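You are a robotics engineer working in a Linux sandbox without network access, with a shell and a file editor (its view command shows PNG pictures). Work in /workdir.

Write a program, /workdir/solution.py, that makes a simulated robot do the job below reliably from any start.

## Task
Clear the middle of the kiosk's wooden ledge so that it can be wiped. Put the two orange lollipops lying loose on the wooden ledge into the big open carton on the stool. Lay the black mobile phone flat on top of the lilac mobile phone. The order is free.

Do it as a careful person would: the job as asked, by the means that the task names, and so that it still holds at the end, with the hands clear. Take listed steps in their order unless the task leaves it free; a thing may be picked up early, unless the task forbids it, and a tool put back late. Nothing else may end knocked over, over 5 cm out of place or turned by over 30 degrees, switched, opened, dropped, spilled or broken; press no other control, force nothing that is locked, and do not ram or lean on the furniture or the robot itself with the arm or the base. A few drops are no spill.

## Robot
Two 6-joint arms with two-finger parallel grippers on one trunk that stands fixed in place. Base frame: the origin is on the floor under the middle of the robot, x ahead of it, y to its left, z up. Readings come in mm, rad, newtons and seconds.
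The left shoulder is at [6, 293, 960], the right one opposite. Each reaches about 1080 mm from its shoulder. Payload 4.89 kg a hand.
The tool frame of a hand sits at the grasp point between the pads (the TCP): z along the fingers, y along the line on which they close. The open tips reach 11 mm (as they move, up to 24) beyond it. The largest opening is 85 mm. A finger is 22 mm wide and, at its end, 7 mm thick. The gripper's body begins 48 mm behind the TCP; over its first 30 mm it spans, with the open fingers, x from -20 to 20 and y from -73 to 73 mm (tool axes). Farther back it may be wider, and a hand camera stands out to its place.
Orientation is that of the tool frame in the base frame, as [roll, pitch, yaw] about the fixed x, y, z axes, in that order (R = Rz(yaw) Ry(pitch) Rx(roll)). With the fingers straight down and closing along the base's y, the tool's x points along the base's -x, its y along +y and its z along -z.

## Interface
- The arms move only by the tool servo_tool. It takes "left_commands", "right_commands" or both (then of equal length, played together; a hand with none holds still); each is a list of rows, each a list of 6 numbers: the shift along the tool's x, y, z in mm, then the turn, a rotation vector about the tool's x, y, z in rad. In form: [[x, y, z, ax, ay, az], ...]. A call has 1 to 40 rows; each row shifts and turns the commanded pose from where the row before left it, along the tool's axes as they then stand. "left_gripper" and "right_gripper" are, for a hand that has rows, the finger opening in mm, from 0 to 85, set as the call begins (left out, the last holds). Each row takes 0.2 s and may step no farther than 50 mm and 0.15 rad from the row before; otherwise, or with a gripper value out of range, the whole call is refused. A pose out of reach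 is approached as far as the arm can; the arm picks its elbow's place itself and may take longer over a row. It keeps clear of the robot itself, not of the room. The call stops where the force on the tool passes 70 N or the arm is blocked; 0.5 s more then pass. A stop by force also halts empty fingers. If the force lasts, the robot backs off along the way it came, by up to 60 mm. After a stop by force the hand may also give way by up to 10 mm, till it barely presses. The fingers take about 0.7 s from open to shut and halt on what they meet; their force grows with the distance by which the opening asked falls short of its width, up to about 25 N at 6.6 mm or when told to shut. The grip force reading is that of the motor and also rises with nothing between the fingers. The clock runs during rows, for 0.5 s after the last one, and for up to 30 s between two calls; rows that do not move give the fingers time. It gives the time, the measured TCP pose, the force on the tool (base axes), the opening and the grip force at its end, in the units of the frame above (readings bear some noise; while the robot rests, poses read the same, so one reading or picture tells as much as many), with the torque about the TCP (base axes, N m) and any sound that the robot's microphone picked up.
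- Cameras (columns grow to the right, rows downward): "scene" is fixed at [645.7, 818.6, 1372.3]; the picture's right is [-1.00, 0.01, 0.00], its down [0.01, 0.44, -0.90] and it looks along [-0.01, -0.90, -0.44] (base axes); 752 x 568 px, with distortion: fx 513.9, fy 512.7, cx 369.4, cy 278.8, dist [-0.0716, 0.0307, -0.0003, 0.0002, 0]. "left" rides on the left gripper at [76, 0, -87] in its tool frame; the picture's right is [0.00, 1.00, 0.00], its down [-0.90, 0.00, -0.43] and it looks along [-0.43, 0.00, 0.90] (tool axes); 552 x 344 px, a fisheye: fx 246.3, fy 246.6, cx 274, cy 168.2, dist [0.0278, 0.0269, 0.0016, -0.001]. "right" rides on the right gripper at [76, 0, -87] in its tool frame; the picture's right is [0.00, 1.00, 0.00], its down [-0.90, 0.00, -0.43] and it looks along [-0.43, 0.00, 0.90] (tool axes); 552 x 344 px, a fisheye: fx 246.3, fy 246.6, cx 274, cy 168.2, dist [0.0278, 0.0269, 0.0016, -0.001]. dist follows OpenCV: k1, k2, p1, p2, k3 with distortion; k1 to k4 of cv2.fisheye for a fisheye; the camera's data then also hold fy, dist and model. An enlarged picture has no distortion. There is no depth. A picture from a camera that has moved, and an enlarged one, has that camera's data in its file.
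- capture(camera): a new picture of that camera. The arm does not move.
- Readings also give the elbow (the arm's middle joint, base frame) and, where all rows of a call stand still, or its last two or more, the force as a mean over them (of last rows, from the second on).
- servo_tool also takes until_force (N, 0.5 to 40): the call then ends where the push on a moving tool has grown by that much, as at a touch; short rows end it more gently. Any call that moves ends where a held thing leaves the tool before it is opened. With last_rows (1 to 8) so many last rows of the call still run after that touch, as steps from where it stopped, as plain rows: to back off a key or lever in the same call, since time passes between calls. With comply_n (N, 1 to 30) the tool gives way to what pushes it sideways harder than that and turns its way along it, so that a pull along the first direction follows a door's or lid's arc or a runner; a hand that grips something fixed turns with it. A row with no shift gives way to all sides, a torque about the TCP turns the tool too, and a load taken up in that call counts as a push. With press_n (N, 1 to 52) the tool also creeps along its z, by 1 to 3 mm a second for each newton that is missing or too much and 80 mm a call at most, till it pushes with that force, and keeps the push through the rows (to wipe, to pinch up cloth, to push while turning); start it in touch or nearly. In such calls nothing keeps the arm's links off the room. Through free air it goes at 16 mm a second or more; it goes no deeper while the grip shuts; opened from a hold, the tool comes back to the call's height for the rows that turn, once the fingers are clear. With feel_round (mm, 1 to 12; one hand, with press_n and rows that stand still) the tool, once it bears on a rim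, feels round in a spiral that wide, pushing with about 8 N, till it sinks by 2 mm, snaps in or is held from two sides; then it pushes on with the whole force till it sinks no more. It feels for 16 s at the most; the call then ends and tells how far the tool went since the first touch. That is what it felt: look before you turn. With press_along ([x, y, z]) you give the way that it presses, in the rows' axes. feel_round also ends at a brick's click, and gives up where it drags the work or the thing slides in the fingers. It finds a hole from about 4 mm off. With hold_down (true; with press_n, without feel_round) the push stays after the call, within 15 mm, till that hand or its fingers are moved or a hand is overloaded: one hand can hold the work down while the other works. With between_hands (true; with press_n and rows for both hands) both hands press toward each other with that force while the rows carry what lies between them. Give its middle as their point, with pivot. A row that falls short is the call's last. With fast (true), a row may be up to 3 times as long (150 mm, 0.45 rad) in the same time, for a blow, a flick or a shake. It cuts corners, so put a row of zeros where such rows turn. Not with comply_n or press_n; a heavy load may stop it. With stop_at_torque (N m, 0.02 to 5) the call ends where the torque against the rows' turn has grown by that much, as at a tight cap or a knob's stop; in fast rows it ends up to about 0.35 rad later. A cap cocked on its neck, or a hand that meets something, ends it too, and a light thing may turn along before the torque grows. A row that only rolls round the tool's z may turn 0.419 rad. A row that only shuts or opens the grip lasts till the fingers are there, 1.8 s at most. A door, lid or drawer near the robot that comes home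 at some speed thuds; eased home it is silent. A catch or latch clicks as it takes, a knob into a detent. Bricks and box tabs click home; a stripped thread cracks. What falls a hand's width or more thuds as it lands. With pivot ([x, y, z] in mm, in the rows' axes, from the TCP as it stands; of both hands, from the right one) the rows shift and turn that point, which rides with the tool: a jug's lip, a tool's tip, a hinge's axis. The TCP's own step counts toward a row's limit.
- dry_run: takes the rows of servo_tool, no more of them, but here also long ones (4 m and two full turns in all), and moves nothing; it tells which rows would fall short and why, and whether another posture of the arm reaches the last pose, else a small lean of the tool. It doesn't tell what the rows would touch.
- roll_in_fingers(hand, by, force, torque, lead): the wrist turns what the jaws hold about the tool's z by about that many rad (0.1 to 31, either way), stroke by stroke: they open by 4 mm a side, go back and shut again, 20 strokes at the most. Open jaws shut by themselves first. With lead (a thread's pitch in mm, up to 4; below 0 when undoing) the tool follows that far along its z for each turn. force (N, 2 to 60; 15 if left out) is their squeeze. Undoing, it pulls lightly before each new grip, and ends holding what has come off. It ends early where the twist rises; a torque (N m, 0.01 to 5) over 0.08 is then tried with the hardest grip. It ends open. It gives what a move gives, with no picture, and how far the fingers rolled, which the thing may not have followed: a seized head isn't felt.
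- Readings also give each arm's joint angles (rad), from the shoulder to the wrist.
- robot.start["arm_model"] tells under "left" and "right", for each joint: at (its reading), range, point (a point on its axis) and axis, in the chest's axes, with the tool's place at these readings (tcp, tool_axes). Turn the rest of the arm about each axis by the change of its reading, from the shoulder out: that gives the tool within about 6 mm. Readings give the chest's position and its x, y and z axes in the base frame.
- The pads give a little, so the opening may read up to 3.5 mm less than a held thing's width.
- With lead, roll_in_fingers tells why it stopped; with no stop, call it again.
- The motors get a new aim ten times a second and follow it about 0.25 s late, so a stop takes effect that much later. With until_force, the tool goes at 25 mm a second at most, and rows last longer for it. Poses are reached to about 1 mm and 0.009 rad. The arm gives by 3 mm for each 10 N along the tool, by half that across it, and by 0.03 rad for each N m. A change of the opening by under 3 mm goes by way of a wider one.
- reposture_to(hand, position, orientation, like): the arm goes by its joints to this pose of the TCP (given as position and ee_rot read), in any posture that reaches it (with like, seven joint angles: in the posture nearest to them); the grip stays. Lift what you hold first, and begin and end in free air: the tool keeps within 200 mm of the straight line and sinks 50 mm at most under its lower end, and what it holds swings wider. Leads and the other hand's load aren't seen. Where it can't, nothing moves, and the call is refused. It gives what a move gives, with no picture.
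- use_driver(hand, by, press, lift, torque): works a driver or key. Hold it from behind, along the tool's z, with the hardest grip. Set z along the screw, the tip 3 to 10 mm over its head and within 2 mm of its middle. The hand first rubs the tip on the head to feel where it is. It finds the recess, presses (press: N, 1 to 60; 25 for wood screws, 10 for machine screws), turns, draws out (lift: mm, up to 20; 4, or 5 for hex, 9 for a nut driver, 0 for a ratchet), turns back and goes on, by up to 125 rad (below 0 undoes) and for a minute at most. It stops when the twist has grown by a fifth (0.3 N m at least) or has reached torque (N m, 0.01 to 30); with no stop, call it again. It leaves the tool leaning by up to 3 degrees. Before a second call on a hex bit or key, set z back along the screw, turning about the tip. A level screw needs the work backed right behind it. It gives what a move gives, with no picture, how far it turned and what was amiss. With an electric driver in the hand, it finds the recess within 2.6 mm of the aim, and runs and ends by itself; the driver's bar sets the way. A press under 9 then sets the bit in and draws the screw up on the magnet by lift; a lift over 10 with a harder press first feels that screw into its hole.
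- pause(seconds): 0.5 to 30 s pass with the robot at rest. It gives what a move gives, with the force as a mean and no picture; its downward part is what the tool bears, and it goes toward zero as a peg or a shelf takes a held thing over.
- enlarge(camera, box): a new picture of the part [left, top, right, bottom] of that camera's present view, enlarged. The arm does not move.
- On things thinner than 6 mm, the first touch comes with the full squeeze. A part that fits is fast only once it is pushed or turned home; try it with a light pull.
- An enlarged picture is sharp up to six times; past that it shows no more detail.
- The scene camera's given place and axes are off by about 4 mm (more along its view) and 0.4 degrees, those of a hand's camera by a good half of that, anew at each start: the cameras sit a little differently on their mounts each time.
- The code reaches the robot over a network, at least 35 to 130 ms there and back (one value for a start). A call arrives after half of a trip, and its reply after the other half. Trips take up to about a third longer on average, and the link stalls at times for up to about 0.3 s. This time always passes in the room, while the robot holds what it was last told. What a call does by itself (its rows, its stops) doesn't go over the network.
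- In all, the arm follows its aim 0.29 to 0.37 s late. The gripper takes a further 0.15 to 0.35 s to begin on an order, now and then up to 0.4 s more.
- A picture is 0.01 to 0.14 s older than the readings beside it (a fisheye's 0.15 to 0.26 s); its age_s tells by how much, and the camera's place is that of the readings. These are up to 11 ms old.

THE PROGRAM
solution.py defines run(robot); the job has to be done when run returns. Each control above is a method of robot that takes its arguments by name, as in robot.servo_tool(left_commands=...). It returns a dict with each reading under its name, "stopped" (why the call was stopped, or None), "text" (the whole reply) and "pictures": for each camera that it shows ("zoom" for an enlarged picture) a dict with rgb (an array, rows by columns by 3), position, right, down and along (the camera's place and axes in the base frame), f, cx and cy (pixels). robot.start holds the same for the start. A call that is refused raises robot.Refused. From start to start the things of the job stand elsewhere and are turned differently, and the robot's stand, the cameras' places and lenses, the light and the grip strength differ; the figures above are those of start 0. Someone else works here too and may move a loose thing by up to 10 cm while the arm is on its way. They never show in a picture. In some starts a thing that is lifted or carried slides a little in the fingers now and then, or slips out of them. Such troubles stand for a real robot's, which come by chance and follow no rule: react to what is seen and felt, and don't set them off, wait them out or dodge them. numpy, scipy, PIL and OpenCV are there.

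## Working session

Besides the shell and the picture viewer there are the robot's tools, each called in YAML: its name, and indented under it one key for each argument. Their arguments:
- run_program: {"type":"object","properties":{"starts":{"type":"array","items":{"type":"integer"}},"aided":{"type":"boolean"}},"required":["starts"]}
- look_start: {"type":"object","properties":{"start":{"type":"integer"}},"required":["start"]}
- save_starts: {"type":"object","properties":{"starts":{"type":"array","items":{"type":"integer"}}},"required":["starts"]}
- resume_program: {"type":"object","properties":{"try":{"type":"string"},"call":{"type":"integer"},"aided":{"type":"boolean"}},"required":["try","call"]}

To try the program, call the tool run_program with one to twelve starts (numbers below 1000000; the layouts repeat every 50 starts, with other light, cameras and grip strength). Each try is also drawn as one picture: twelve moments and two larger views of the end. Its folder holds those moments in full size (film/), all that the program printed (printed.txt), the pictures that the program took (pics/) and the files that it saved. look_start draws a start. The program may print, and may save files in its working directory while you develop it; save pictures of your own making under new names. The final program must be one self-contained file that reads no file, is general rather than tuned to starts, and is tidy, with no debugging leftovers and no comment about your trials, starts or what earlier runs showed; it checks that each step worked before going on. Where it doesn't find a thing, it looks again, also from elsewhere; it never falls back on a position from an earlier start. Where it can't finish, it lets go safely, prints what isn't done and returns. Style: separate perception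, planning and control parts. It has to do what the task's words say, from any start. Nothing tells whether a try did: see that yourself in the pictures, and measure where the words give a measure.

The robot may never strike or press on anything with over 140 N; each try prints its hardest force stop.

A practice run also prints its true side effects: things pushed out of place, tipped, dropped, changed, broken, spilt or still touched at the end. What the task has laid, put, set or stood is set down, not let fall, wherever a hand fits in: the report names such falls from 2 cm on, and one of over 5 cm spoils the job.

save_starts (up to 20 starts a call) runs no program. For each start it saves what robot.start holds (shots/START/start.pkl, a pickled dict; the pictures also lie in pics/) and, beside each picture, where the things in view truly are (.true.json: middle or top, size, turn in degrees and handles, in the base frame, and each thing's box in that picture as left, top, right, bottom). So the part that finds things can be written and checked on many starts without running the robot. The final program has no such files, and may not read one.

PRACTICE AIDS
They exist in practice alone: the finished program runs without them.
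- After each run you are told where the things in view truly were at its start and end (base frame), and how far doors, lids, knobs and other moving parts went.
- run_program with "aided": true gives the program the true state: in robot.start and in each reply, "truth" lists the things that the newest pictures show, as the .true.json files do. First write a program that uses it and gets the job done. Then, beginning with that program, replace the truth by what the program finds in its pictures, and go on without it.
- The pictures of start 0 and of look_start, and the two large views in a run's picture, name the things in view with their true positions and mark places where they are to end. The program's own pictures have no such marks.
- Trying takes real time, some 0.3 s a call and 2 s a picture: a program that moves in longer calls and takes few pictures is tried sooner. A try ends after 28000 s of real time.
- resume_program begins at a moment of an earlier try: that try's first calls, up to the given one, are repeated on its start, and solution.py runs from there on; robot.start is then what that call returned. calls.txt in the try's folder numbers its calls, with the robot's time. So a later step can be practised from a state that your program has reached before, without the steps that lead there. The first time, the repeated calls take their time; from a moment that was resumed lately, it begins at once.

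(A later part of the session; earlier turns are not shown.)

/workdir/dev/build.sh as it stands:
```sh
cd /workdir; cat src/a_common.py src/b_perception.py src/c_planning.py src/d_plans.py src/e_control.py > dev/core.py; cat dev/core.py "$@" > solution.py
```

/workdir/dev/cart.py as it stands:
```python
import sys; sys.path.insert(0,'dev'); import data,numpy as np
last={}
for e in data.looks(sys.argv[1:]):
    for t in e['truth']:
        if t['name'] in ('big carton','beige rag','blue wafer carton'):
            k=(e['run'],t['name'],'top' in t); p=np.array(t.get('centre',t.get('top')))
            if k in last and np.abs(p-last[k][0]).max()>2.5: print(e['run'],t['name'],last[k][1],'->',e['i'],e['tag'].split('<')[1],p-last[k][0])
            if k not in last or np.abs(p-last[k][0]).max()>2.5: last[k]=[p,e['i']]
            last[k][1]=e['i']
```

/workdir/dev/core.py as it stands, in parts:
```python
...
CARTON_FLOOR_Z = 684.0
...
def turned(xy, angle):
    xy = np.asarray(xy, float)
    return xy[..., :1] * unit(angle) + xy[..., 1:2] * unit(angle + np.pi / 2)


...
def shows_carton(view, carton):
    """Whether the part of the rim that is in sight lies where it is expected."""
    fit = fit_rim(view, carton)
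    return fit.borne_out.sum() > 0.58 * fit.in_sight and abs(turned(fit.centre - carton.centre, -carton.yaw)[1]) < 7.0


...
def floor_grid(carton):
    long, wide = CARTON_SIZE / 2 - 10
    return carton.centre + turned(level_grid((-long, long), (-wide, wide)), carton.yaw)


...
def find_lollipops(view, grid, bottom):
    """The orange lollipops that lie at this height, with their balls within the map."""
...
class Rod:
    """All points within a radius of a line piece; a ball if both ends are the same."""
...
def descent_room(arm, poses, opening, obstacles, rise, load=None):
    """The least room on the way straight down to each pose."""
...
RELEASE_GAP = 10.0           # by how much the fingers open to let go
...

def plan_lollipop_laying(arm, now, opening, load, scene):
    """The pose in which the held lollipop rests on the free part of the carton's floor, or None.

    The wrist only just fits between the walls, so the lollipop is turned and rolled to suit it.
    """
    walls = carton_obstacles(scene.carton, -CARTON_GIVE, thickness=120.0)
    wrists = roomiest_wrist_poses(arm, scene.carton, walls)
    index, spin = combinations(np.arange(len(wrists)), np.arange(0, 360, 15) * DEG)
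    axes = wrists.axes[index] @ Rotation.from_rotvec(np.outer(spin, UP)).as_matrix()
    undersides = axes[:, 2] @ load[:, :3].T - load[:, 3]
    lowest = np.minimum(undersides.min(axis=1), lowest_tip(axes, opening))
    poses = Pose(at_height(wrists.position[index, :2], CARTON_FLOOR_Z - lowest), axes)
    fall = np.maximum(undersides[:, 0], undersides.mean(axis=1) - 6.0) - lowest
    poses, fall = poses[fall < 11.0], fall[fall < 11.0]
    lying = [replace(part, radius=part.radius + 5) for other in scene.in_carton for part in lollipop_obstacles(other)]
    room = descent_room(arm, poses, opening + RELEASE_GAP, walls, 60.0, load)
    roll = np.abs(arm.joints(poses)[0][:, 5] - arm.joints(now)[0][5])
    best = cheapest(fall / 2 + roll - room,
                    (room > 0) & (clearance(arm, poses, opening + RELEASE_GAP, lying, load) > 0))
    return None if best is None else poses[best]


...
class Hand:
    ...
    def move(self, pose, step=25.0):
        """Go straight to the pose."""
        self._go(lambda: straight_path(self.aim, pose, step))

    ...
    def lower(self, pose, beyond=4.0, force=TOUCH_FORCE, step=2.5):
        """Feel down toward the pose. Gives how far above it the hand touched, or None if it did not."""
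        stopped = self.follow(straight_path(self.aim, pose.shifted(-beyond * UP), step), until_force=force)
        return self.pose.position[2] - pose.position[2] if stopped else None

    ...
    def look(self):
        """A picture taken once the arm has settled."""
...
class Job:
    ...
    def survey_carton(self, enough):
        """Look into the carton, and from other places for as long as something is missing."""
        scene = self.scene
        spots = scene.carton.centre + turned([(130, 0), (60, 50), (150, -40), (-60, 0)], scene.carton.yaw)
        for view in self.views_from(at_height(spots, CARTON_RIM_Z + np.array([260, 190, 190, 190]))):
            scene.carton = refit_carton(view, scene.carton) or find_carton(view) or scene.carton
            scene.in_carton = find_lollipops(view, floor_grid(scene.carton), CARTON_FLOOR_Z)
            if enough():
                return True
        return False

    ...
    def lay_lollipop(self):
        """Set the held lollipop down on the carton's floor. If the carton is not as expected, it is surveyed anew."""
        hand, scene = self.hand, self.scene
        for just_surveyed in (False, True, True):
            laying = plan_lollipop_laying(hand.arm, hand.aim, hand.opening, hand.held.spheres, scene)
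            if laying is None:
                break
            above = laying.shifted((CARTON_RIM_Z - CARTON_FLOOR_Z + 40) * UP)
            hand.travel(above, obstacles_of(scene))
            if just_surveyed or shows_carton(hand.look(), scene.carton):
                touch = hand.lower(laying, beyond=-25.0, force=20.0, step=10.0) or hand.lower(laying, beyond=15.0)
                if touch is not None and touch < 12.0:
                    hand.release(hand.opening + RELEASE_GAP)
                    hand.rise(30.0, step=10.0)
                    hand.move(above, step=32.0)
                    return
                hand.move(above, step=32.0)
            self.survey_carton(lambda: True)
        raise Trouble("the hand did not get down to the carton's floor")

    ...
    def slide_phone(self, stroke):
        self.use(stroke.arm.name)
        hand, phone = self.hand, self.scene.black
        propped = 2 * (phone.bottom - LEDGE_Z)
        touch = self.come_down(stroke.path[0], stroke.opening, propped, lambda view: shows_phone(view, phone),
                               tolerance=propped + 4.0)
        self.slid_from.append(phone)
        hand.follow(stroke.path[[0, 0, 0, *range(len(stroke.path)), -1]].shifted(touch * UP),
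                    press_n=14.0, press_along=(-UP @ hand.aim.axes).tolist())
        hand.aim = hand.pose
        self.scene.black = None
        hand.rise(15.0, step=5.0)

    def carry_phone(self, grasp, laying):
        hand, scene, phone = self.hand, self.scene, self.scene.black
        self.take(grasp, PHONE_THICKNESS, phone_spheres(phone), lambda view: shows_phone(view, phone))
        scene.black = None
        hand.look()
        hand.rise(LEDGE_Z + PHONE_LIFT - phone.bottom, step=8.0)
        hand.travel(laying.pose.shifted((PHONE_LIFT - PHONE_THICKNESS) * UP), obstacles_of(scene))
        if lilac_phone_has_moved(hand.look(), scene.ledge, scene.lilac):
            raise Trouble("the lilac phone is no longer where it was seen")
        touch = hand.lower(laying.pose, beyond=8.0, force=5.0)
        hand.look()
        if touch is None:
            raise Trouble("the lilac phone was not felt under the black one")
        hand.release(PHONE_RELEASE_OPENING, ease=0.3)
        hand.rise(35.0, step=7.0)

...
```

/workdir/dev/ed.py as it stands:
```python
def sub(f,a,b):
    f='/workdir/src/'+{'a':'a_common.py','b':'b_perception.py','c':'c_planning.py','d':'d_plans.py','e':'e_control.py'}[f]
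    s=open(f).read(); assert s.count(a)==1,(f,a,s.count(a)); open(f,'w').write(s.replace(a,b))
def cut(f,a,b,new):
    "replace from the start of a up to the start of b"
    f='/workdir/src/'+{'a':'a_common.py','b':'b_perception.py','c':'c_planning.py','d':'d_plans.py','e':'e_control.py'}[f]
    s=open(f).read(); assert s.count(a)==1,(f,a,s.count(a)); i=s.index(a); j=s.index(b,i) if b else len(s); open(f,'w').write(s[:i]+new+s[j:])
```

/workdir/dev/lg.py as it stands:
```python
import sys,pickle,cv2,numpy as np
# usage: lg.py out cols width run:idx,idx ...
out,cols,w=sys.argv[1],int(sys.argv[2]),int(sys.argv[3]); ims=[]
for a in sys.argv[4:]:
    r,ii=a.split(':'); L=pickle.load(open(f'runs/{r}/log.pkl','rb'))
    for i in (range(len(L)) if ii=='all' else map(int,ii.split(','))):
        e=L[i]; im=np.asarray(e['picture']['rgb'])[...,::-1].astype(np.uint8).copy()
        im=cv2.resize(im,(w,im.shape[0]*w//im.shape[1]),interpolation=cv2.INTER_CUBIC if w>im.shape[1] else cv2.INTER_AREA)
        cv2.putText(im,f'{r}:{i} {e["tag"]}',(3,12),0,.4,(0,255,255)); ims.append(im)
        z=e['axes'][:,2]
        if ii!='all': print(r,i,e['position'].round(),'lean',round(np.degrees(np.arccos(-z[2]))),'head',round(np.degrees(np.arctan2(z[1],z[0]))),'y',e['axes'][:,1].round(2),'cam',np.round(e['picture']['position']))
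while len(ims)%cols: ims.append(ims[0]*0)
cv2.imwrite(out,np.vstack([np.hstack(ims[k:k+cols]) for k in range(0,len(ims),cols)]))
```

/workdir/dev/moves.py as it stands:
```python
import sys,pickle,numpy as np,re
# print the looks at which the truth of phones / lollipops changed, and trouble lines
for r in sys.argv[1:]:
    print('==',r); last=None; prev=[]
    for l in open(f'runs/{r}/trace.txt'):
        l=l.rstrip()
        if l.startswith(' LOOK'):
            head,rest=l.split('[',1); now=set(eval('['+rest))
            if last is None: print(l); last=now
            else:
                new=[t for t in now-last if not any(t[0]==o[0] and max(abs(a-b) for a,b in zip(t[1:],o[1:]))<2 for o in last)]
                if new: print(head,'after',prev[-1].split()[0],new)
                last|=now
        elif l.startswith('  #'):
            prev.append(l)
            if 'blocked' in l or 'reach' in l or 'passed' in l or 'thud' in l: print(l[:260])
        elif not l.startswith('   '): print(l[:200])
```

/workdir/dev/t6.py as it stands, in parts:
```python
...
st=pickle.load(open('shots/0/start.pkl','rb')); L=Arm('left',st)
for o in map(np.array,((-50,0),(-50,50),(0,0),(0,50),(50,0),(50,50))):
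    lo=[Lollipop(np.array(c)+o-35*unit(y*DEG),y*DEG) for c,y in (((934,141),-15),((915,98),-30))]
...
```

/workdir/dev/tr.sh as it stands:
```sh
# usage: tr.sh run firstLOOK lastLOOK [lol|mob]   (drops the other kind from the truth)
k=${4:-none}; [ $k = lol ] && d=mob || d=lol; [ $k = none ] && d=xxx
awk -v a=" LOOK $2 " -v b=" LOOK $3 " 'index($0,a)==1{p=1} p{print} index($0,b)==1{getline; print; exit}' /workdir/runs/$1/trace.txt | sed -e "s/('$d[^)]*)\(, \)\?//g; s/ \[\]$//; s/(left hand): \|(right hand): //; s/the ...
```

View /workdir/dev/a.jpg

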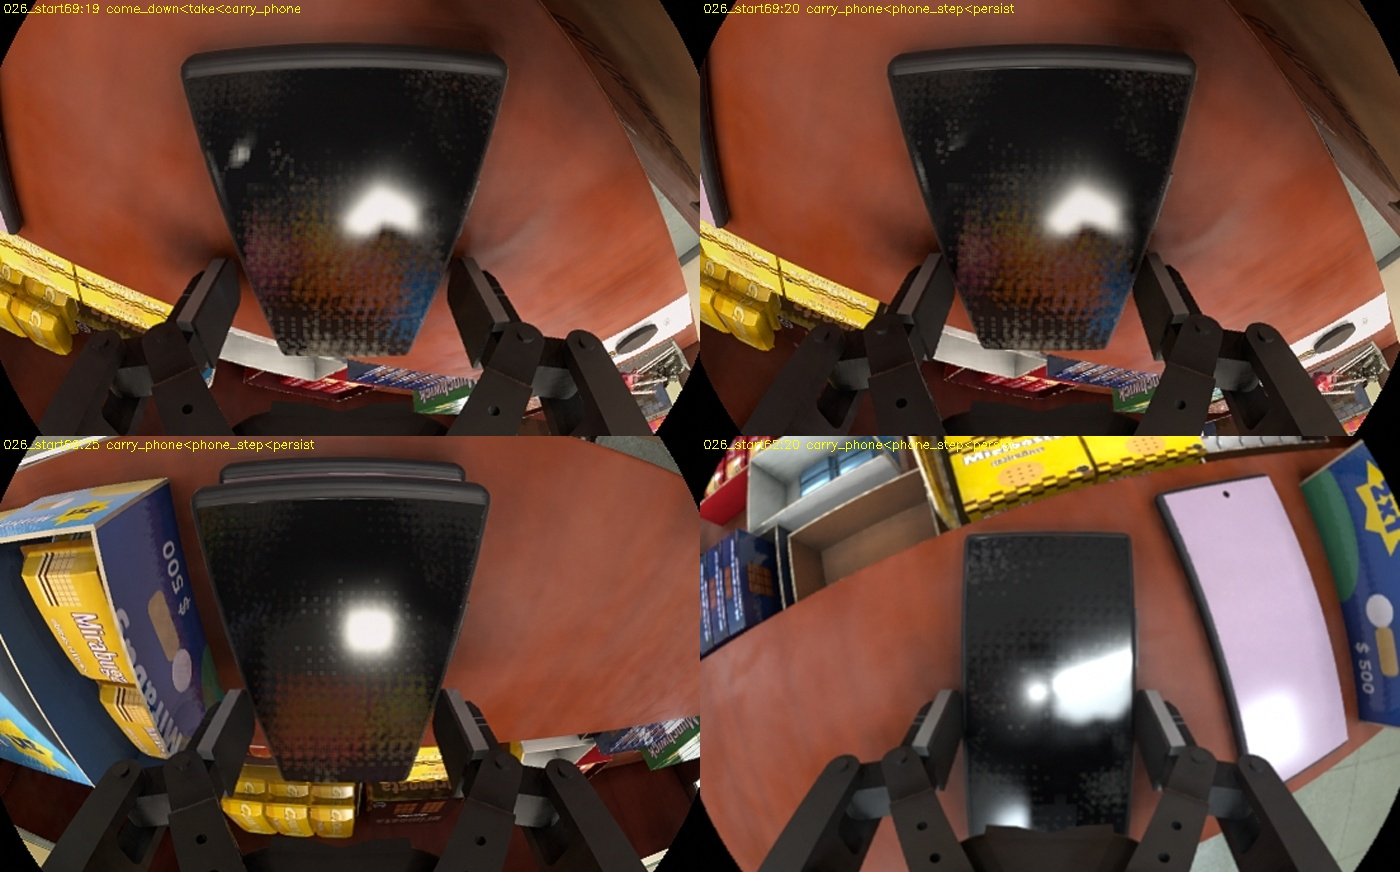

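```bash
cd /workdir && python - <<'E'
import sys; sys.path.insert(0,'dev')
from ed import *
sub('b',''' and abs(turned(fit.centre - carton.centre, -carton.yaw)[1]) < 7.0''','')
sub('e','''            scene.in_carton = find_lollipops(view, floor_grid(scene.carton), CARTON_FLOOR_Z)
''','''            if not self.hand.held:           # a load hides the floor
                scene.in_carton = find_lollipops(view, floor_grid(scene.carton), CARTON_FLOOR_Z)
''')
sub('d','def plan_lollipop_laying(arm, now, opening, load, scene):','def plan_lollipop_laying(arm, now, opening, load, scene, blocked=()):')
sub('d','''    The wrist only just fits between the walls, so the lollipop is turned and rolled to suit it.
''','''    The wrist only just fits between the walls, so the lollipop is turned and rolled to suit it.
    The hand keeps away from the places where it was blocked before.
''')
sub('d','''    room = descent_room(arm, poses, opening + RELEASE_GAP, walls, 60.0, load)
''','''    lying += [Rod(place, place, 20.0) for place in blocked]
    room = descent_room(arm, poses, opening + RELEASE_GAP, walls, 60.0, load)
''')
sub('e','''        for just_surveyed in (False, True, True):
            laying = plan_lollipop_laying(hand.arm, hand.aim, hand.opening, hand.held.spheres, scene)
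''','''        blocked = []
        for just_surveyed in (False, True, True):
            laying = plan_lollipop_laying(hand.arm, hand.aim, hand.opening, hand.held.spheres, scene, blocked)
''')
sub('e','''                    return
                hand.move(above, step=32.0)
''','''                    return
                blocked.append(laying.position)
                hand.move(above, step=32.0)
''')
sub('e','''        scene.black = None
        hand.look()
''','''        scene.black = None
''')
sub('e','''        touch = hand.lower(laying.pose, beyond=8.0, force=5.0)
        hand.look()
        if touch is None:
''','''        if hand.lower(laying.pose, beyond=8.0, force=5.0) is None:
''')
E
sh dev/build.sh dev/harness.py; python -c "import solution"; sed -i 's/((-50,0),(-50,50),(0,0),(0,50),(50,0),(50,50))/eval(sys.argv[1])/' dev/t6.py; python dev/t6.py '((-50,-50),(0,-50),(50,-50),(-50,100),(0,100),(50,100),(-100,0),(100,50))' 2>&1 | cut -c1-170; cat dev/t12.py; cat runs/026_start56/printed.txt
```

```text
[-50 -50] w4.0 lean4 ball [117. -74.] 0.0 end [ 54. -17.] 6.0 z [ 0.    0.26 -0.97] room -1.0 roll -0.2 -3.0 t0.5
[-50 -50] w29.0 lean4 ball [102. -10.] 7.0 end [181. -40.] 4.0 z [ 0.12  0.42 -0.9 ] room -0.0 roll -2.9 -2.5 t0.5
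[  0 -50] w29.0 lean24 ball [90. -4.] 0.0 end [163.  39.] 1.0 z [ 0.    0.42 -0.91] room -2.0 roll -2.7 -1.5 t0.6
[  0 -50] w29.0 lean8 ball [ 89. -50.] 2.0 end [169. -19.] 4.0 z [ 0.    0.26 -0.97] room -2.0 roll -2.9 -1.5 t0.6
[ 50 -50] w29.0 lean24 ball [ 61. -66.] 0.0 end [30. 14.] 1.0 z [-0.24  0.17 -0.96] room -inf roll -2.7 -0.1 t0.5
[ 50 -50] w29.0 lean16 ball [ 89. -36.] 1.0 end [157.  15.] 0.0 z [ 0.    0.34 -0.94] room -10.0 roll -2.9 -1.2 t0.4
[-50 100] w4.0 lean0 ball [141. -45.] 1.0 end [ 58. -27.] 2.0 z [ 0.    0.26 -0.97] room 11.0 roll -0.4 -2.7 t0.7
[-50 100] w29.0 lean0 ball [104.   4.] 8.0 end [182. -25.] 0.0 z [ 0.    0.42 -0.91] room 10.0 roll -2.8 -2.4 t0.6
[  0 100] w4.0 lean4 ball [138. -54.] 1.0 end [ 62. -15.] 2.0 z [ 0.    0.26 -0.97] room 11.0 roll -0.4 -3.0 t0.7
[  0 100] w29.0 lean0 ball [104.   4.] 8.0 end [182. -25.] 0.0 z [ 0.    0.42 -0.91] room 9.0 roll -2.8 -2.5 t0.7
[ 50 100] w4.0 lean16 ball [115. -58.] 2.0 end [58.  5.] 0.0 z [-0.12  0.26 -0.96] room 10.0 roll -0.4 2.9 t0.6
[ 50 100] w29.0 lean8 ball [106. -13.] 5.0 end [181.  27.] 4.0 z [-0.12  0.34 -0.93] room 7.0 roll -2.8 -1.6 t0.7
[-100    0] w4.0 lean0 ball [109. -26.] 2.0 end [164. -92.] 2.0 z [ 0.24  0.26 -0.94] room 4.0 roll -0.3 -0.1 t0.5
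[-100    0] w29.0 lean0 ball [118. -76.] 1.0 end [201. -53.] 17.0 z [ 0.12  0.17 -0.98] room -0.0 roll -2.7 -1.6 t0.6
[100  50] w29.0 lean24 ball [ 90. -18.] 0.0 end [93. 66.] 0.0 z [-0.12  0.34 -0.93] room -0.0 roll -2.8 -0.5 t0.5
[100  50] w29.0 lean20 ball [133. -59.] 7.0 end [208. -21.] 0.0 z [ 0.12  0.26 -0.96] room -4.0 roll -0.1 1.3 t0.5
import sys; sys.path.insert(0,'dev')
from t5 import *
seed,n=map(int,sys.argv[1:3]); cnt=[]
def free(p,others,led):
    ol=phone_outline(p.centre,p.yaw,930.)[:,:2]
    return ol[:,1].min()>led.right+12 and ol[:,1].max()<led.right+495 and all(q.outside(ol).min()>8 for q in others)
for i in range(seed,seed+n):
    rng=np.random.default_rng(i); R,L,o,sc=scene_of(int(rng.choice([0,3,6,6,1,1,5,11])))
    while rng.random()<.97:
        p=Phone(o+[945,-245]+rng.uniform(-1,1,2)*[35,80],rng.uniform(-1.57,1.57))
        if free(p,[],sc.ledge): sc.lilac=p if rng.random()<.6 else sc.lilac; break
    while True:
        p=Phone(o+[945,-40]+rng.uniform(-1,1,2)*[50,130],rng.uniform(-1.57,1.57))
        if free(p,[sc.lilac],sc.ledge): sc.black=p; break
    ok,k,out=play(R,L,o,sc,rng); cnt.append(k if ok else 9)
    if not ok or k>3 or n==1: print(i,out,flush=True)
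print(np.bincount(cnt))
Setback: the thing is no longer where it was seen
Done: the middle of the ledge is clear.
```

```bash
cd /workdir && (OMP_NUM_THREADS=1 timeout 550 python dev/t12.py 1000 70 > /tmp/a.txt 2>&1 &  OMP_NUM_THREADS=1 timeout 550 python dev/t12.py 2000 70 > /tmp/b.txt 2>&1; wait); cut -c1-260 /tmp/a.txt /tmp/b.txt; grep -h "None" runs/02[3-6]_*/trace.txt | sort | uniq -c; python dev/p3.py '026_*' '025_*' | tail -8 | cut -c1-200
```

```text
[18 45  5  2]
2011 [50. 50.] lilac(959,-181,-84) (986,56,-52) l65/42 (909,-9,-87) r85/42 (924,3,-101) l85/37 (948,-3,-119) l85/32 (937,-10,-128) TAKE lean42 A cost37.5 t2.4
2032 [50.  0.] lilac(939,-166,-67) (908,7,-73) r85/32 (914,29,-53) r85/37 (930,-21,-29) r85/37 (949,-19,-10) r85/47 (960,-19,-1) TAKE lean39 A cost21.0 t3.9
2057 [50. 50.] lilac(921,-165,59) (931,37,-42) l85/37 (950,14,-73) l85/32 (913,29,-106) l85/27 (930,17,-124) l85/37 (945,-8,-143) TAKE lean39 A cost0.0 t3.2
[19 36 12  0  3]
     26     find_lilac_phone None
      3     refit_carton None
   false 026_start56 14 [1016. -298.] [  0.13   0.09   0.38 181.78 111.2   52.06  35.28]
carton 52 true min [  0.22   0.25   1.     4.87 205.26 125.68  78.69] med [  0.31   0.34   1.    44.98 229.07 145.62  99.72]
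   false 026_start66 7 [797. -76.] [  0.18   0.21   0.42 168.72 117.03  61.47  48.26]
   false 025_start26 2 [797. -73.] [  0.2    0.2    0.3  164.25 131.88  70.77  51.5 ]
   false 025_start55 2 [798. -72.] [  0.21   0.2    0.25 164.21 152.06  79.56  62.35]
   false 025_start29 6 [794. -74.] [  0.21   0.2    0.4  162.91 141.67  77.77  56.21]
   false 026_start59 7 [795. -73.] [  0.2    0.19   0.35 165.32 153.61  84.9   67.63]
   false 025_start54 20 [797. -73.] [  0.25   0.19   0.23 169.14 123.87  62.67  47.48]
```

run_program:
  starts: [61,101,106,109,111,114,115,120,121,124,127,128]
  aided: true

```text
start 61: the program ran to its end; ended at 192 s after 97 calls; force stops 0; side effects: none; picture: runs/027_start61/film.png
truly, at the start (base frame, mm): lollipop middle [884.0, 191.0, 939.0], turned -15.0 degrees; big carton top [584.0, 86.0, 684.0], turned -80.0 degrees; lollipop middle [865.0, 147.0, 939.0], turned -30.0 degrees; mobile phone middle [896.0, -56.0, 934.0], turned 100.0 degrees; mobile phone middle [895.0, -195.0, 934.0], turned -90.0 degrees; beige rag middle [652.0, 279.0, 923.0], its own corners [[576.0, 315.0, 807.0], [565.0, 233.0, 904.0], [724.0, 249.0, 879.0], [739.0, 299.0, 844.0]], 24% lying open
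truly, at the end (base frame, mm): mobile phone middle [895.0, -197.0, 943.0], turned 88.0 degrees; mobile phone middle [895.0, -195.0, 934.0], turned -90.0 degrees; wrapped bonbon middle [846.0, -406.0, 1305.0], turned 90.0 degrees; wrapped bonbon middle [846.0, -389.0, 1192.0], turned -95.0 degrees; wrapped bonbon middle [853.0, -430.0, 1283.0], turned -54.0 degrees; wrapped bonbon middle [848.0, -440.0, 1193.0], turned -87.0 degrees; lollipop middle [887.0, 463.0, 1251.0], turned 3.0 degrees; wrapped bonbon middle [865.0, -395.0, 1283.0], turned 0.0 degrees; lollipop middle [881.0, 470.0, 1238.0], turned -35.0 degrees; wrapped bonbon middle [861.0, -379.0, 1166.0], turned 179.0 degrees; beige rag middle [653.0, 278.0, 923.0], its own corners [[577.0, 314.0, 807.0], [566.0, 233.0, 904.0], [724.0, 248.0, 879.0], [740.0, 298.0, 844.0]], 24% lying open; lollipop middle [879.0, 452.0, 1145.0], turned 16.0 degrees; lollipop middle [907.0, 464.0, 1224.0], turned 25.0 degrees; wrapped bonbon middle [884.0, -427.0, 1304.0], turned 25.0 degrees; wrapped bonbon middle [883.0, -398.0, 1189.0], turned 157.0 degrees; lollipop middle [885.0, 485.0, 1124.0], turned 22.0 degrees
truly, parts that move: brass door key turns from -35 (shut) to 100 (open) degrees: -0 at the start, -0 to -0 on the way, -0 at the end; steel door key turns from -35 (shut) to 100 (open) degrees: 0 at the start, 0 to 0 on the way, 0 at the end
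Done: the middle of the ledge is clear.

start 101: the program ran to its end; ended at 332 s after 153 calls; force stops 0; side effects: none; picture: runs/027_start101/film.png
truly, at the start (base frame, mm): lollipop middle [984.0, 191.0, 939.0], turned -15.0 degrees; big carton top [684.0, 86.0, 684.0], turned -80.0 degrees; lollipop middle [965.0, 147.0, 939.0], turned -30.0 degrees; mobile phone middle [1036.0, -33.0, 934.0], turned 6.0 degrees; mobile phone middle [995.0, -195.0, 934.0], turned -90.0 degrees
truly, at the end (base frame, mm): lollipop middle [668.0, 100.0, 694.0], turned 125.0 degrees; mobile phone middle [995.0, -187.0, 943.0], turned -90.0 degrees; mobile phone middle [995.0, -195.0, 934.0], turned -90.0 degrees; beige rag middle [752.0, 279.0, 923.0], its own corners [[676.0, 315.0, 807.0], [665.0, 233.0, 904.0], [824.0, 249.0, 879.0], [839.0, 299.0, 844.0]], 24% lying open
truly, parts that move: brass door key turns from -35 (shut) to 100 (open) degrees: -0 at the start, -0 to -0 on the way, -0 at the end; steel door key turns from -35 (shut) to 100 (open) degrees: 0 at the start, 0 to 0 on the way, 0 at the end
Setback: the thing is no longer where it was seen
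Done: the middle of the ledge is clear.

start 106: the program ran to its end; ended at 253 s after 128 calls; force stops 0; side effects: none; picture: runs/027_start106/film.png
truly, at the start (base frame, mm): lollipop middle [984.0, 141.0, 939.0], turned -15.0 degrees; big carton top [684.0, 36.0, 684.0], turned -80.0 degrees; lollipop middle [965.0, 97.0, 939.0], turned -30.0 degrees; mobile phone middle [993.0, -88.0, 934.0], turned -179.0 degrees; mobile phone middle [995.0, -245.0, 934.0], turned -90.0 degrees; left carton flap middle [280.0, 950.0, 1035.0], turned to 112.1 degrees (shut 0.0, open 200.0); right carton flap middle [520.0, 950.0, 1035.0], turned to 112.1 degrees (shut 0.0, open 200.0)
truly, at the end (base frame, mm): lollipop middle [699.0, 51.0, 694.0], turned 76.0 degrees; big carton top [685.0, 35.0, 684.0], turned -80.0 degrees; mobile phone middle [996.0, -238.0, 943.0], turned 90.0 degrees; mobile phone middle [995.0, -245.0, 934.0], turned -90.0 degrees
truly, parts that move: left carton flap turns from 0 (shut) to 200 (open) degrees: 112.1 at the start, 112.1 to 112.1 on the way, 112.1 at the end; right carton flap turns from 0 (shut) to 200 (open) degrees: 112.1 at the start, 112.1 to 112.1 on the way, 112.1 at the end; brass door key turns from -35 (shut) to 100 (open) degrees: -0 at the start, -0 to -0 on the way, -0 at the end; steel door key turns from -35 (shut) to 100 (open) degrees: 0 at the start, 0 to 0 on the way, 0 at the end
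Setback: the thing is no longer where it was seen
Done: the middle of the ledge is clear.

start 109: the program ran to its end; ended at 261 s after 129 calls; force stops 0; side effects: none; picture: runs/027_start109/film.png
truly, at the start (base frame, mm): lollipop middle [984.0, 191.0, 939.0], turned -15.0 degrees; big carton top [684.0, 86.0, 684.0], turned -80.0 degrees; lollipop middle [965.0, 147.0, 939.0], turned -30.0 degrees; mobile phone middle [1022.0, 30.0, 934.0], turned 88.0 degrees; mobile phone middle [989.0, -127.0, 934.0], turned -139.0 degrees
truly, at the end (base frame, mm): lollipop middle [664.0, 100.0, 694.0], turned 126.0 degrees; mobile phone middle [990.0, -127.0, 943.0], turned 50.0 degrees; mobile phone middle [989.0, -127.0, 934.0], turned -139.0 degrees; beige rag middle [752.0, 279.0, 923.0], its own corners [[676.0, 315.0, 807.0], [665.0, 233.0, 904.0], [824.0, 249.0, 879.0], [839.0, 299.0, 844.0]], 24% lying open
truly, parts that move: brass door key turns from -35 (shut) to 100 (open) degrees: -0 at the start, -0 to -0 on the way, -0 at the end; steel door key turns from -35 (shut) to 100 (open) degrees: 0 at the start, 0 to 0 on the way, 0 at the end
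Done: the middle of the ledge is clear.

start 111: the program ran to its end; ended at 204 s after 106 calls; force stops 0; side effects: none; picture: runs/027_start111/film.png
truly, at the start (base frame, mm): lollipop middle [884.0, 191.0, 939.0], turned -15.0 degrees; big carton top [584.0, 86.0, 684.0], turned -80.0 degrees; lollipop middle [865.0, 147.0, 939.0], turned -30.0 degrees; mobile phone middle [896.0, -56.0, 934.0], turned 100.0 degrees; mobile phone middle [895.0, -195.0, 934.0], turned -90.0 degrees
truly, at the end (base frame, mm): lollipop middle [626.0, 119.0, 694.0], turned 1.0 degrees; mobile phone middle [895.0, -194.0, 943.0], turned 88.0 degrees; mobile phone middle [895.0, -195.0, 934.0], turned -90.0 degrees; wrapped bonbon middle [846.0, -406.0, 1305.0], turned 90.0 degrees; wrapped bonbon middle [844.0, -469.0, 1279.0], turned -90.0 degrees; wrapped bonbon middle [846.0, -389.0, 1192.0], turned -95.0 degrees; wrapped bonbon middle [853.0, -430.0, 1283.0], turned -54.0 degrees; wrapped bonbon middle [848.0, -440.0, 1193.0], turned -87.0 degrees; lollipop middle [887.0, 463.0, 1251.0], turned 3.0 degrees; wrapped bonbon middle [850.0, -427.0, 1166.0], turned 101.0 degrees; wrapped bonbon middle [865.0, -395.0, 1283.0], turned 0.0 degrees; lollipop middle [881.0, 470.0, 1238.0], turned -35.0 degrees; wrapped bonbon middle [861.0, -379.0, 1166.0], turned 179.0 degrees; beige rag middle [652.0, 279.0, 923.0], its own corners [[576.0, 315.0, 807.0], [565.0, 233.0, 904.0], [724.0, 249.0, 879.0], [739.0, 299.0, 844.0]], 24% lying open; wrapped bonbon middle [861.0, -514.0, 1299.0], turned 4.0 degrees; lollipop middle [879.0, 452.0, 1145.0], turned 16.0 degrees
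truly, parts that move: brass door key turns from -35 (shut) to 100 (open) degrees: -0 at the start, -0 to -0 on the way, -0 at the end; steel door key turns from -35 (shut) to 100 (open) degrees: 0 at the start, 0 to 0 on the way, 0 at the end
Setback: a finger came down on something
Done: the middle of the ledge is clear.

start 114: the program ran to its end; ended at 234 s after 112 calls; force stops 0; side effects: none; picture: runs/027_start114/film.png
truly, at the start (base frame, mm): lollipop middle [984.0, 191.0, 939.0], turned -15.0 degrees; big carton top [684.0, 86.0, 684.0], turned -80.0 degrees; lollipop middle [965.0, 147.0, 939.0], turned -30.0 degrees; mobile phone middle [1028.0, 59.0, 934.0], turned 90.0 degrees; mobile phone middle [987.0, -171.0, 934.0], turned -93.0 degrees
truly, at the end (base frame, mm): mobile phone middle [988.0, -171.0, 943.0], turned 88.0 degrees; mobile phone middle [987.0, -171.0, 934.0], turned -93.0 degrees; beige rag middle [752.0, 279.0, 923.0], its own corners [[676.0, 315.0, 807.0], [665.0, 233.0, 904.0], [824.0, 249.0, 879.0], [839.0, 299.0, 844.0]], 24% lying open
truly, parts that move: brass door key turns from -35 (shut) to 100 (open) degrees: -0 at the start, -0 to -0 on the way, -0 at the end; steel door key turns from -35 (shut) to 100 (open) degrees: 0 at the start, 0 to 0 on the way, 0 at the end
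Setback: the thing is no longer where it was seen
Done: the middle of the ledge is clear.

start 115: the program ran to its end; ended at 247 s after 115 calls; force stops 0; side effects: none; picture: runs/027_start115/film.png
truly, at the start (base frame, mm): lollipop middle [984.0, 141.0, 939.0], turned -15.0 degrees; big carton top [684.0, 36.0, 684.0], turned -80.0 degrees; lollipop middle [965.0, 98.0, 939.0], turned -30.0 degrees; mobile phone middle [972.0, -102.0, 934.0], turned -3.0 degrees; mobile phone middle [995.0, -245.0, 934.0], turned -90.0 degrees; beige rag middle [752.0, 229.0, 923.0], its own corners [[676.0, 265.0, 807.0], [665.0, 183.0, 904.0], [824.0, 199.0, 879.0], [839.0, 250.0, 844.0]], 24% lying open
truly, at the end (base frame, mm): lollipop middle [697.0, 51.0, 694.0], turned 76.0 degrees; mobile phone middle [994.0, -236.0, 943.0], turned -90.0 degrees; mobile phone middle [995.0, -245.0, 934.0], turned -90.0 degrees
truly, parts that move: brass door key turns from -35 (shut) to 100 (open) degrees: -0 at the start, -0 to -0 on the way, -0 at the end; steel door key turns from -35 (shut) to 100 (open) degrees: 0 at the start, 0 to 0 on the way, 0 at the end
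Done: the middle of the ledge is clear.

start 120: the program ran to its end; ended at 261 s after 121 calls; force stops 0; side effects: none; picture: runs/027_start120/film.png
truly, at the start (base frame, mm): lollipop middle [984.0, 141.0, 939.0], turned -15.0 degrees; big carton top [684.0, 36.0, 684.0], turned -80.0 degrees; lollipop middle [965.0, 97.0, 939.0], turned -30.0 degrees; mobile phone middle [998.0, -89.0, 934.0], turned 87.0 degrees; mobile phone middle [995.0, -245.0, 934.0], turned -90.0 degrees; beige rag middle [752.0, 229.0, 923.0], its own corners [[676.0, 265.0, 807.0], [665.0, 183.0, 904.0], [824.0, 199.0, 879.0], [839.0, 249.0, 844.0]], 24% lying open; big carton middle [592.0, 44.0, 836.0], turned -80.0 degrees
truly, at the end (base frame, mm): lollipop middle [699.0, 49.0, 694.0], turned 76.0 degrees; big carton top [685.0, 35.0, 684.0], turned -80.0 degrees; mobile phone middle [994.0, -244.0, 943.0], turned 86.0 degrees; mobile phone middle [995.0, -245.0, 934.0], turned -90.0 degrees
truly, parts that move: brass door key turns from -35 (shut) to 100 (open) degrees: -0 at the start, -0 to -0 on the way, -0 at the end; steel door key turns from -35 (shut) to 100 (open) degrees: 0 at the start, 0 to 0 on the way, 0 at the end
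Setback: the thing is no longer where it was seen
Done: the middle of the ledge is clear.

start 121: the program ran to its end; ended at 211 s after 104 calls; force stops 0; side effects: none; picture: runs/027_start121/film.png
truly, at the start (base frame, mm): lollipop middle [934.0, 141.0, 939.0], turned -15.0 degrees; big carton top [634.0, 36.0, 684.0], turned -80.0 degrees; lollipop middle [915.0, 98.0, 939.0], turned -30.0 degrees; mobile phone middle [954.0, -22.0, 934.0], turned 94.0 degrees; mobile phone middle [941.0, -227.0, 934.0], turned -92.0 degrees; beige rag middle [702.0, 229.0, 923.0], its own corners [[626.0, 265.0, 807.0], [615.0, 183.0, 904.0], [774.0, 199.0, 879.0], [789.0, 250.0, 844.0]], 24% lying open; lollipop middle [937.0, 413.0, 1251.0], turned 3.0 degrees; lollipop middle [929.0, 402.0, 1145.0], turned 16.0 degrees; lollipop middle [931.0, 421.0, 1238.0], turned -35.0 degrees
truly, at the end (base frame, mm): lollipop middle [681.0, -32.0, 694.0], turned -8.0 degrees; mobile phone middle [942.0, -228.0, 943.0], turned 87.0 degrees; mobile phone middle [941.0, -227.0, 934.0], turned -92.0 degrees; wrapped bonbon middle [896.0, -456.0, 1305.0], turned 90.0 degrees; wrapped bonbon middle [896.0, -439.0, 1192.0], turned -95.0 degrees; lollipop middle [937.0, 413.0, 1251.0], turned 3.0 degrees; lollipop middle [931.0, 421.0, 1238.0], turned -35.0 degrees; wrapped bonbon middle [903.0, -480.0, 1283.0], turned -54.0 degrees; wrapped bonbon middle [894.0, -519.0, 1279.0], turned -90.0 degrees; wrapped bonbon middle [898.0, -490.0, 1193.0], turned -87.0 degrees; wrapped bonbon middle [915.0, -445.0, 1283.0], turned 0.0 degrees; wrapped bonbon middle [900.0, -476.0, 1166.0], turned 101.0 degrees; beige rag middle [702.0, 229.0, 923.0], its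 own corners [[626.0, 265.0, 807.0], [615.0, 183.0, 904.0], [774.0, 199.0, 879.0], [789.0, 250.0, 844.0]], 24% lying open; wrapped bonbon middle [911.0, -429.0, 1166.0], turned 179.0 degrees; lollipop middle [939.0, 498.0, 1237.0], turned 0.0 degrees; lollipop middle [932.0, 531.0, 1263.0], turned 18.0 degrees
truly, parts that move: brass door key turns from -35 (shut) to 100 (open) degrees: -0 at the start, -0 to -0 on the way, -0 at the end; steel door key turns from -35 (shut) to 100 (open) degrees: 0 at the start, 0 to 0 on the way, 0 at the end
Setback: the thing is no longer where it was seen
Done: the middle of the ledge is clear.

start 124: the program ran to its end; ended at 178 s after 97 calls; force stops 0; side effects: none; picture: runs/027_start124/film.png
truly, at the start (base frame, mm): lollipop middle [934.0, 141.0, 939.0], turned -15.0 degrees; big carton top [634.0, 36.0, 684.0], turned -80.0 degrees; lollipop middle [915.0, 98.0, 939.0], turned -30.0 degrees; mobile phone middle [945.0, -62.0, 934.0], turned 77.0 degrees; mobile phone middle [927.0, -244.0, 934.0], turned 93.0 degrees; beige rag middle [702.0, 229.0, 923.0], its own corners [[626.0, 265.0, 807.0], [615.0, 183.0, 904.0], [774.0, 199.0, 879.0], [789.0, 250.0, 844.0]], 24% lying open; wrapped bonbon middle [896.0, -439.0, 1192.0], turned -95.0 degrees
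truly, at the end (base frame, mm): mobile phone middle [928.0, -242.0, 943.0], turned 87.0 degrees; mobile phone middle [927.0, -244.0, 934.0], turned 93.0 degrees; wrapped bonbon middle [896.0, -456.0, 1305.0], turned 90.0 degrees; wrapped bonbon middle [896.0, -439.0, 1192.0], turned -95.0 degrees; lollipop middle [937.0, 413.0, 1251.0], turned 3.0 degrees; wrapped bonbon middle [903.0, -480.0, 1283.0], turned -54.0 degrees; lollipop middle [931.0, 421.0, 1238.0], turned -35.0 degrees; wrapped bonbon middle [898.0, -490.0, 1193.0], turned -87.0 degrees; beige rag middle [702.0, 229.0, 923.0], its own corners [[626.0, 265.0, 807.0], [615.0, 183.0, 904.0], [774.0, 199.0, 879.0], [789.0, 250.0, 844.0]], 24% lying open; wrapped bonbon middle [915.0, -445.0, 1283.0], turned 0.0 degrees; wrapped bonbon middle [911.0, -429.0, 1166.0], turned 179.0 degrees; lollipop middle [929.0, 402.0, 1145.0], turned 16.0 degrees; lollipop middle [935.0, 435.0, 1124.0], turned 22.0 degrees
truly, parts that move: brass door key turns from -35 (shut) to 100 (open) degrees: -0 at the start, -0 to -0 on the way, -0 at the end; steel door key turns from -35 (shut) to 100 (open) degrees: 0 at the start, 0 to 0 on the way, 0 at the end
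Done: the middle of the ledge is clear.

start 127: the program ran to its end; ended at 386 s after 181 calls; force stops 0; side effects: none; picture: runs/027_start127/film.png
truly, at the start (base frame, mm): lollipop middle [984.0, 191.0, 939.0], turned -15.0 degrees; big carton top [684.0, 86.0, 684.0], turned -80.0 degrees; lollipop middle [965.0, 147.0, 939.0], turned -30.0 degrees; mobile phone middle [991.0, 1.0, 934.0], turned 4.0 degrees; mobile phone middle [987.0, -188.0, 934.0], turned 90.0 degrees; beige rag middle [752.0, 279.0, 923.0], its own corners [[676.0, 315.0, 807.0], [665.0, 233.0, 904.0], [824.0, 249.0, 879.0], [839.0, 299.0, 844.0]], 24% lying open
truly, at the end (base frame, mm): lollipop middle [662.0, 101.0, 694.0], turned 125.0 degrees; mobile phone middle [991.0, 1.0, 934.0], turned 4.0 degrees; mobile phone middle [987.0, -188.0, 934.0], turned 90.0 degrees; beige rag middle [752.0, 279.0, 923.0], its own corners [[676.0, 315.0, 807.0], [665.0, 233.0, 904.0], [824.0, 249.0, 879.0], [839.0, 299.0, 844.0]], 24% lying open
truly, parts that move: brass door key turns from -35 (shut) to 100 (open) degrees: -0 at the start, -0 to -0 on the way, -0 at the end; steel door key turns from -35 (shut) to 100 (open) degrees: 0 at the start, 0 to 0 on the way, 0 at the end
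Setback: the thing is no longer where it was seen
Setback: the thing is no longer where it was seen
Setback: the thing is no longer where it was seen
Setback: the thing is no longer where it was seen
Setback: the thing is no longer where it was seen
Setback: the thing is no longer where it was seen
Setback: the thing is no longer where it was seen
Setback: the thing is no longer where it was seen
Setback: the thing is no longer where it was seen
Setback: the thing is no longer where it was seen
Not done: the black phone is to lie on the lilac phone

start 128: the program ran to its end; ended at 231 s after 110 calls; force stops 0; side effects: none; picture: runs/027_start128/film.png
truly, at the start (base frame, mm): lollipop middle [984.0, 141.0, 939.0], turned -15.0 degrees; big carton top [684.0, 36.0, 684.0], turned -80.0 degrees; lollipop middle [965.0, 98.0, 939.0], turned -30.0 degrees; mobile phone middle [982.0, -62.0, 934.0], turned 163.0 degrees; mobile phone middle [995.0, -245.0, 934.0], turned -90.0 degrees
truly, at the end (base frame, mm): lollipop middle [704.0, 47.0, 694.0], turned 75.0 degrees; mobile phone middle [996.0, -246.0, 943.0], turned 88.0 degrees; mobile phone middle [995.0, -245.0, 934.0], turned -90.0 degrees
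truly, parts that move: brass door key turns from -35 (shut) to 100 (open) degrees: -0 at the start, -0 to -0 on the way, -0 at the end; steel door key turns from -35 (shut) to 100 (open) degrees: 0 at the start, 0 to 0 on the way, 0 at the end
Done: the middle of the ledge is clear.
```

```bash
cd /workdir && python dev/cart.py '027_*'; grep -c "shows_carton False" runs/027_*/trace.txt | grep -v ":0"
```

```text
027_start128 big carton 11 -> 12 survey_carton [ 3. -4.  0.]
027_start128 beige rag 11 -> 12 survey_carton [ 6. -5.  0.]
027_start128 big carton 11 -> 12 survey_carton [ 4. -3.  0.]
```

```bash
cd /workdir && sh dev/tr.sh 027_start127 14 17 mob | cut -c1-150; grep -c "shows_phone False" runs/027_start127/trace.txt;  python dev/moves.py 027_start111 | grep -B1 -A1 Setback | cut -c1-150;  grep -B5 -A3 "Setback" runs/027_start111/trace.txt | sed -e "s/('lol[^)]*)\(, \)\?//g" | cut -c1-170; python dev/lg.py dev/a.jpg 2 700 027_start127:14,15,16 027_start111:15
```

```text
 LOOK 14 survey_ledge<phone_step [(mob, 991, 1, 934, 4, 0), (mob, 987, -188, 934, 90, 0)]
    find_lollipops
    find_lilac_phone (987,-187,0,930)
    find_black_phone (990,2,-85.7,930)
  #74 t170.1 right rows25 {} [968.4, -3.1, 1004.9] w 85.1 gf 0.0 F [-0.1, -0.1, -0.2] 
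 LOOK 15 come_down<slide_phone<phone_step [(mob, 991, 1, 934, 4, 0), (mob, 987, -188, 934, 90, 0)]
    shows_phone True
  #77 t172.8 right rows4 {} [968.4, -1.8, 962.2] w 85.1 gf 0.2 F [1.2, 0.8, -0.5] 
  #78 t174.8 right rows5 {until_force: 4.0} [969.7, -1.6, 954.1] w 85.1 gf 0.1 F [-0.3, -0.5, -0.1] row 5 TOUCH
 LOOK 16 come_down<slide_phone<phone_step [(mob, 991, 1, 934, 4, 0), (mob, 987, -188, 934, 90, 0)]
    shows_phone False
Setback: the thing is no longer where it was seen
  #81 t177.5 right rows4 {} [970.7, -2.4, 982.3] w 85.1 gf 0.0 F [0.3, 0.1, -0.7] 
  #82 t183.3 right rows25 {} [919.8, -109.5, 1069.4] w 85.1 gf 0.1 F [0.1, -0.1, 0.2] 
 LOOK 17 survey_ledge<phone_step [(mob, 991, 1, 934, 4, 0), (mob, 987, -188, 934, 90, 0)]
    find_lollipops
10
 LOOK 12 views_from<survey_carton<lollipop_step  after #64 [('lol', 626, 119, 694, 1, 8)]
Setback: a finger came down on something
 LOOK 16 views_from<survey_ledge<phone_step  after #80 [('mob', 906, 30, 934, 96, 0)]
  #74 t155.4 right rows25 {} [890, -56.4, 996.0] w 85.1 gf 0.1 F [0.2, -0.3, 0.0]  []
 LOOK 15 come_down<take<carry_phone [('mob', 896, -56, 934, 100, 0), ('mob', 895, -195, 934, -90, 0)]
    shows_phone True
  #77 t157.9 right rows3 {} [892.1, -57.1, 962.5] w 85.1 gf 0.0 F [-0.5, -0.2, -0.3]  []
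  #78 t159.9 right rows9 {'until_force': 4.0} [891.7, -54.8, 953.8] w 85.1 gf 0.5 F [-0.3, -0.9, 1.1] row 7 (right hand): the force on the tool changed by as muc []
Setback: a finger came down on something
  #79 t161.4 right rows4 {} [891, -54.8, 983.1] w 85.1 gf 0.1 F [-0.3, 1.3, -0.7]  []
  #80 t167.1 right rows25 {} [820.1, -107.4, 1069.5] w 85.1 gf 0.0 F [-0.5, 0.3, 0.5]  []
 LOOK 16 views_from<survey_ledge<phone_step [('mob', 906, 30, 934, 96, 0), ('mob', 895, -195, 934, -90, 0)]
027_start127 14 [ 918. -108. 1068.] lean 25 head 0 y [ 0. -1.  0.] cam [ 949. -108. 1179.]
027_start127 15 [ 968.   -3. 1005.] lean 32 head 10 y [-0.18  0.98 -0.  ] cam [ 860.  -22. 1039.]
027_start127 16 [970.  -2. 954.] lean 32 head 10 y [-0.18  0.98 -0.  ] cam [861. -21. 988.]
027_start111 15 [890. -57. 996.] lean 30 head 10 y [-0.17  0.98 -0.  ] cam [ 782.  -75. 1034.]
```

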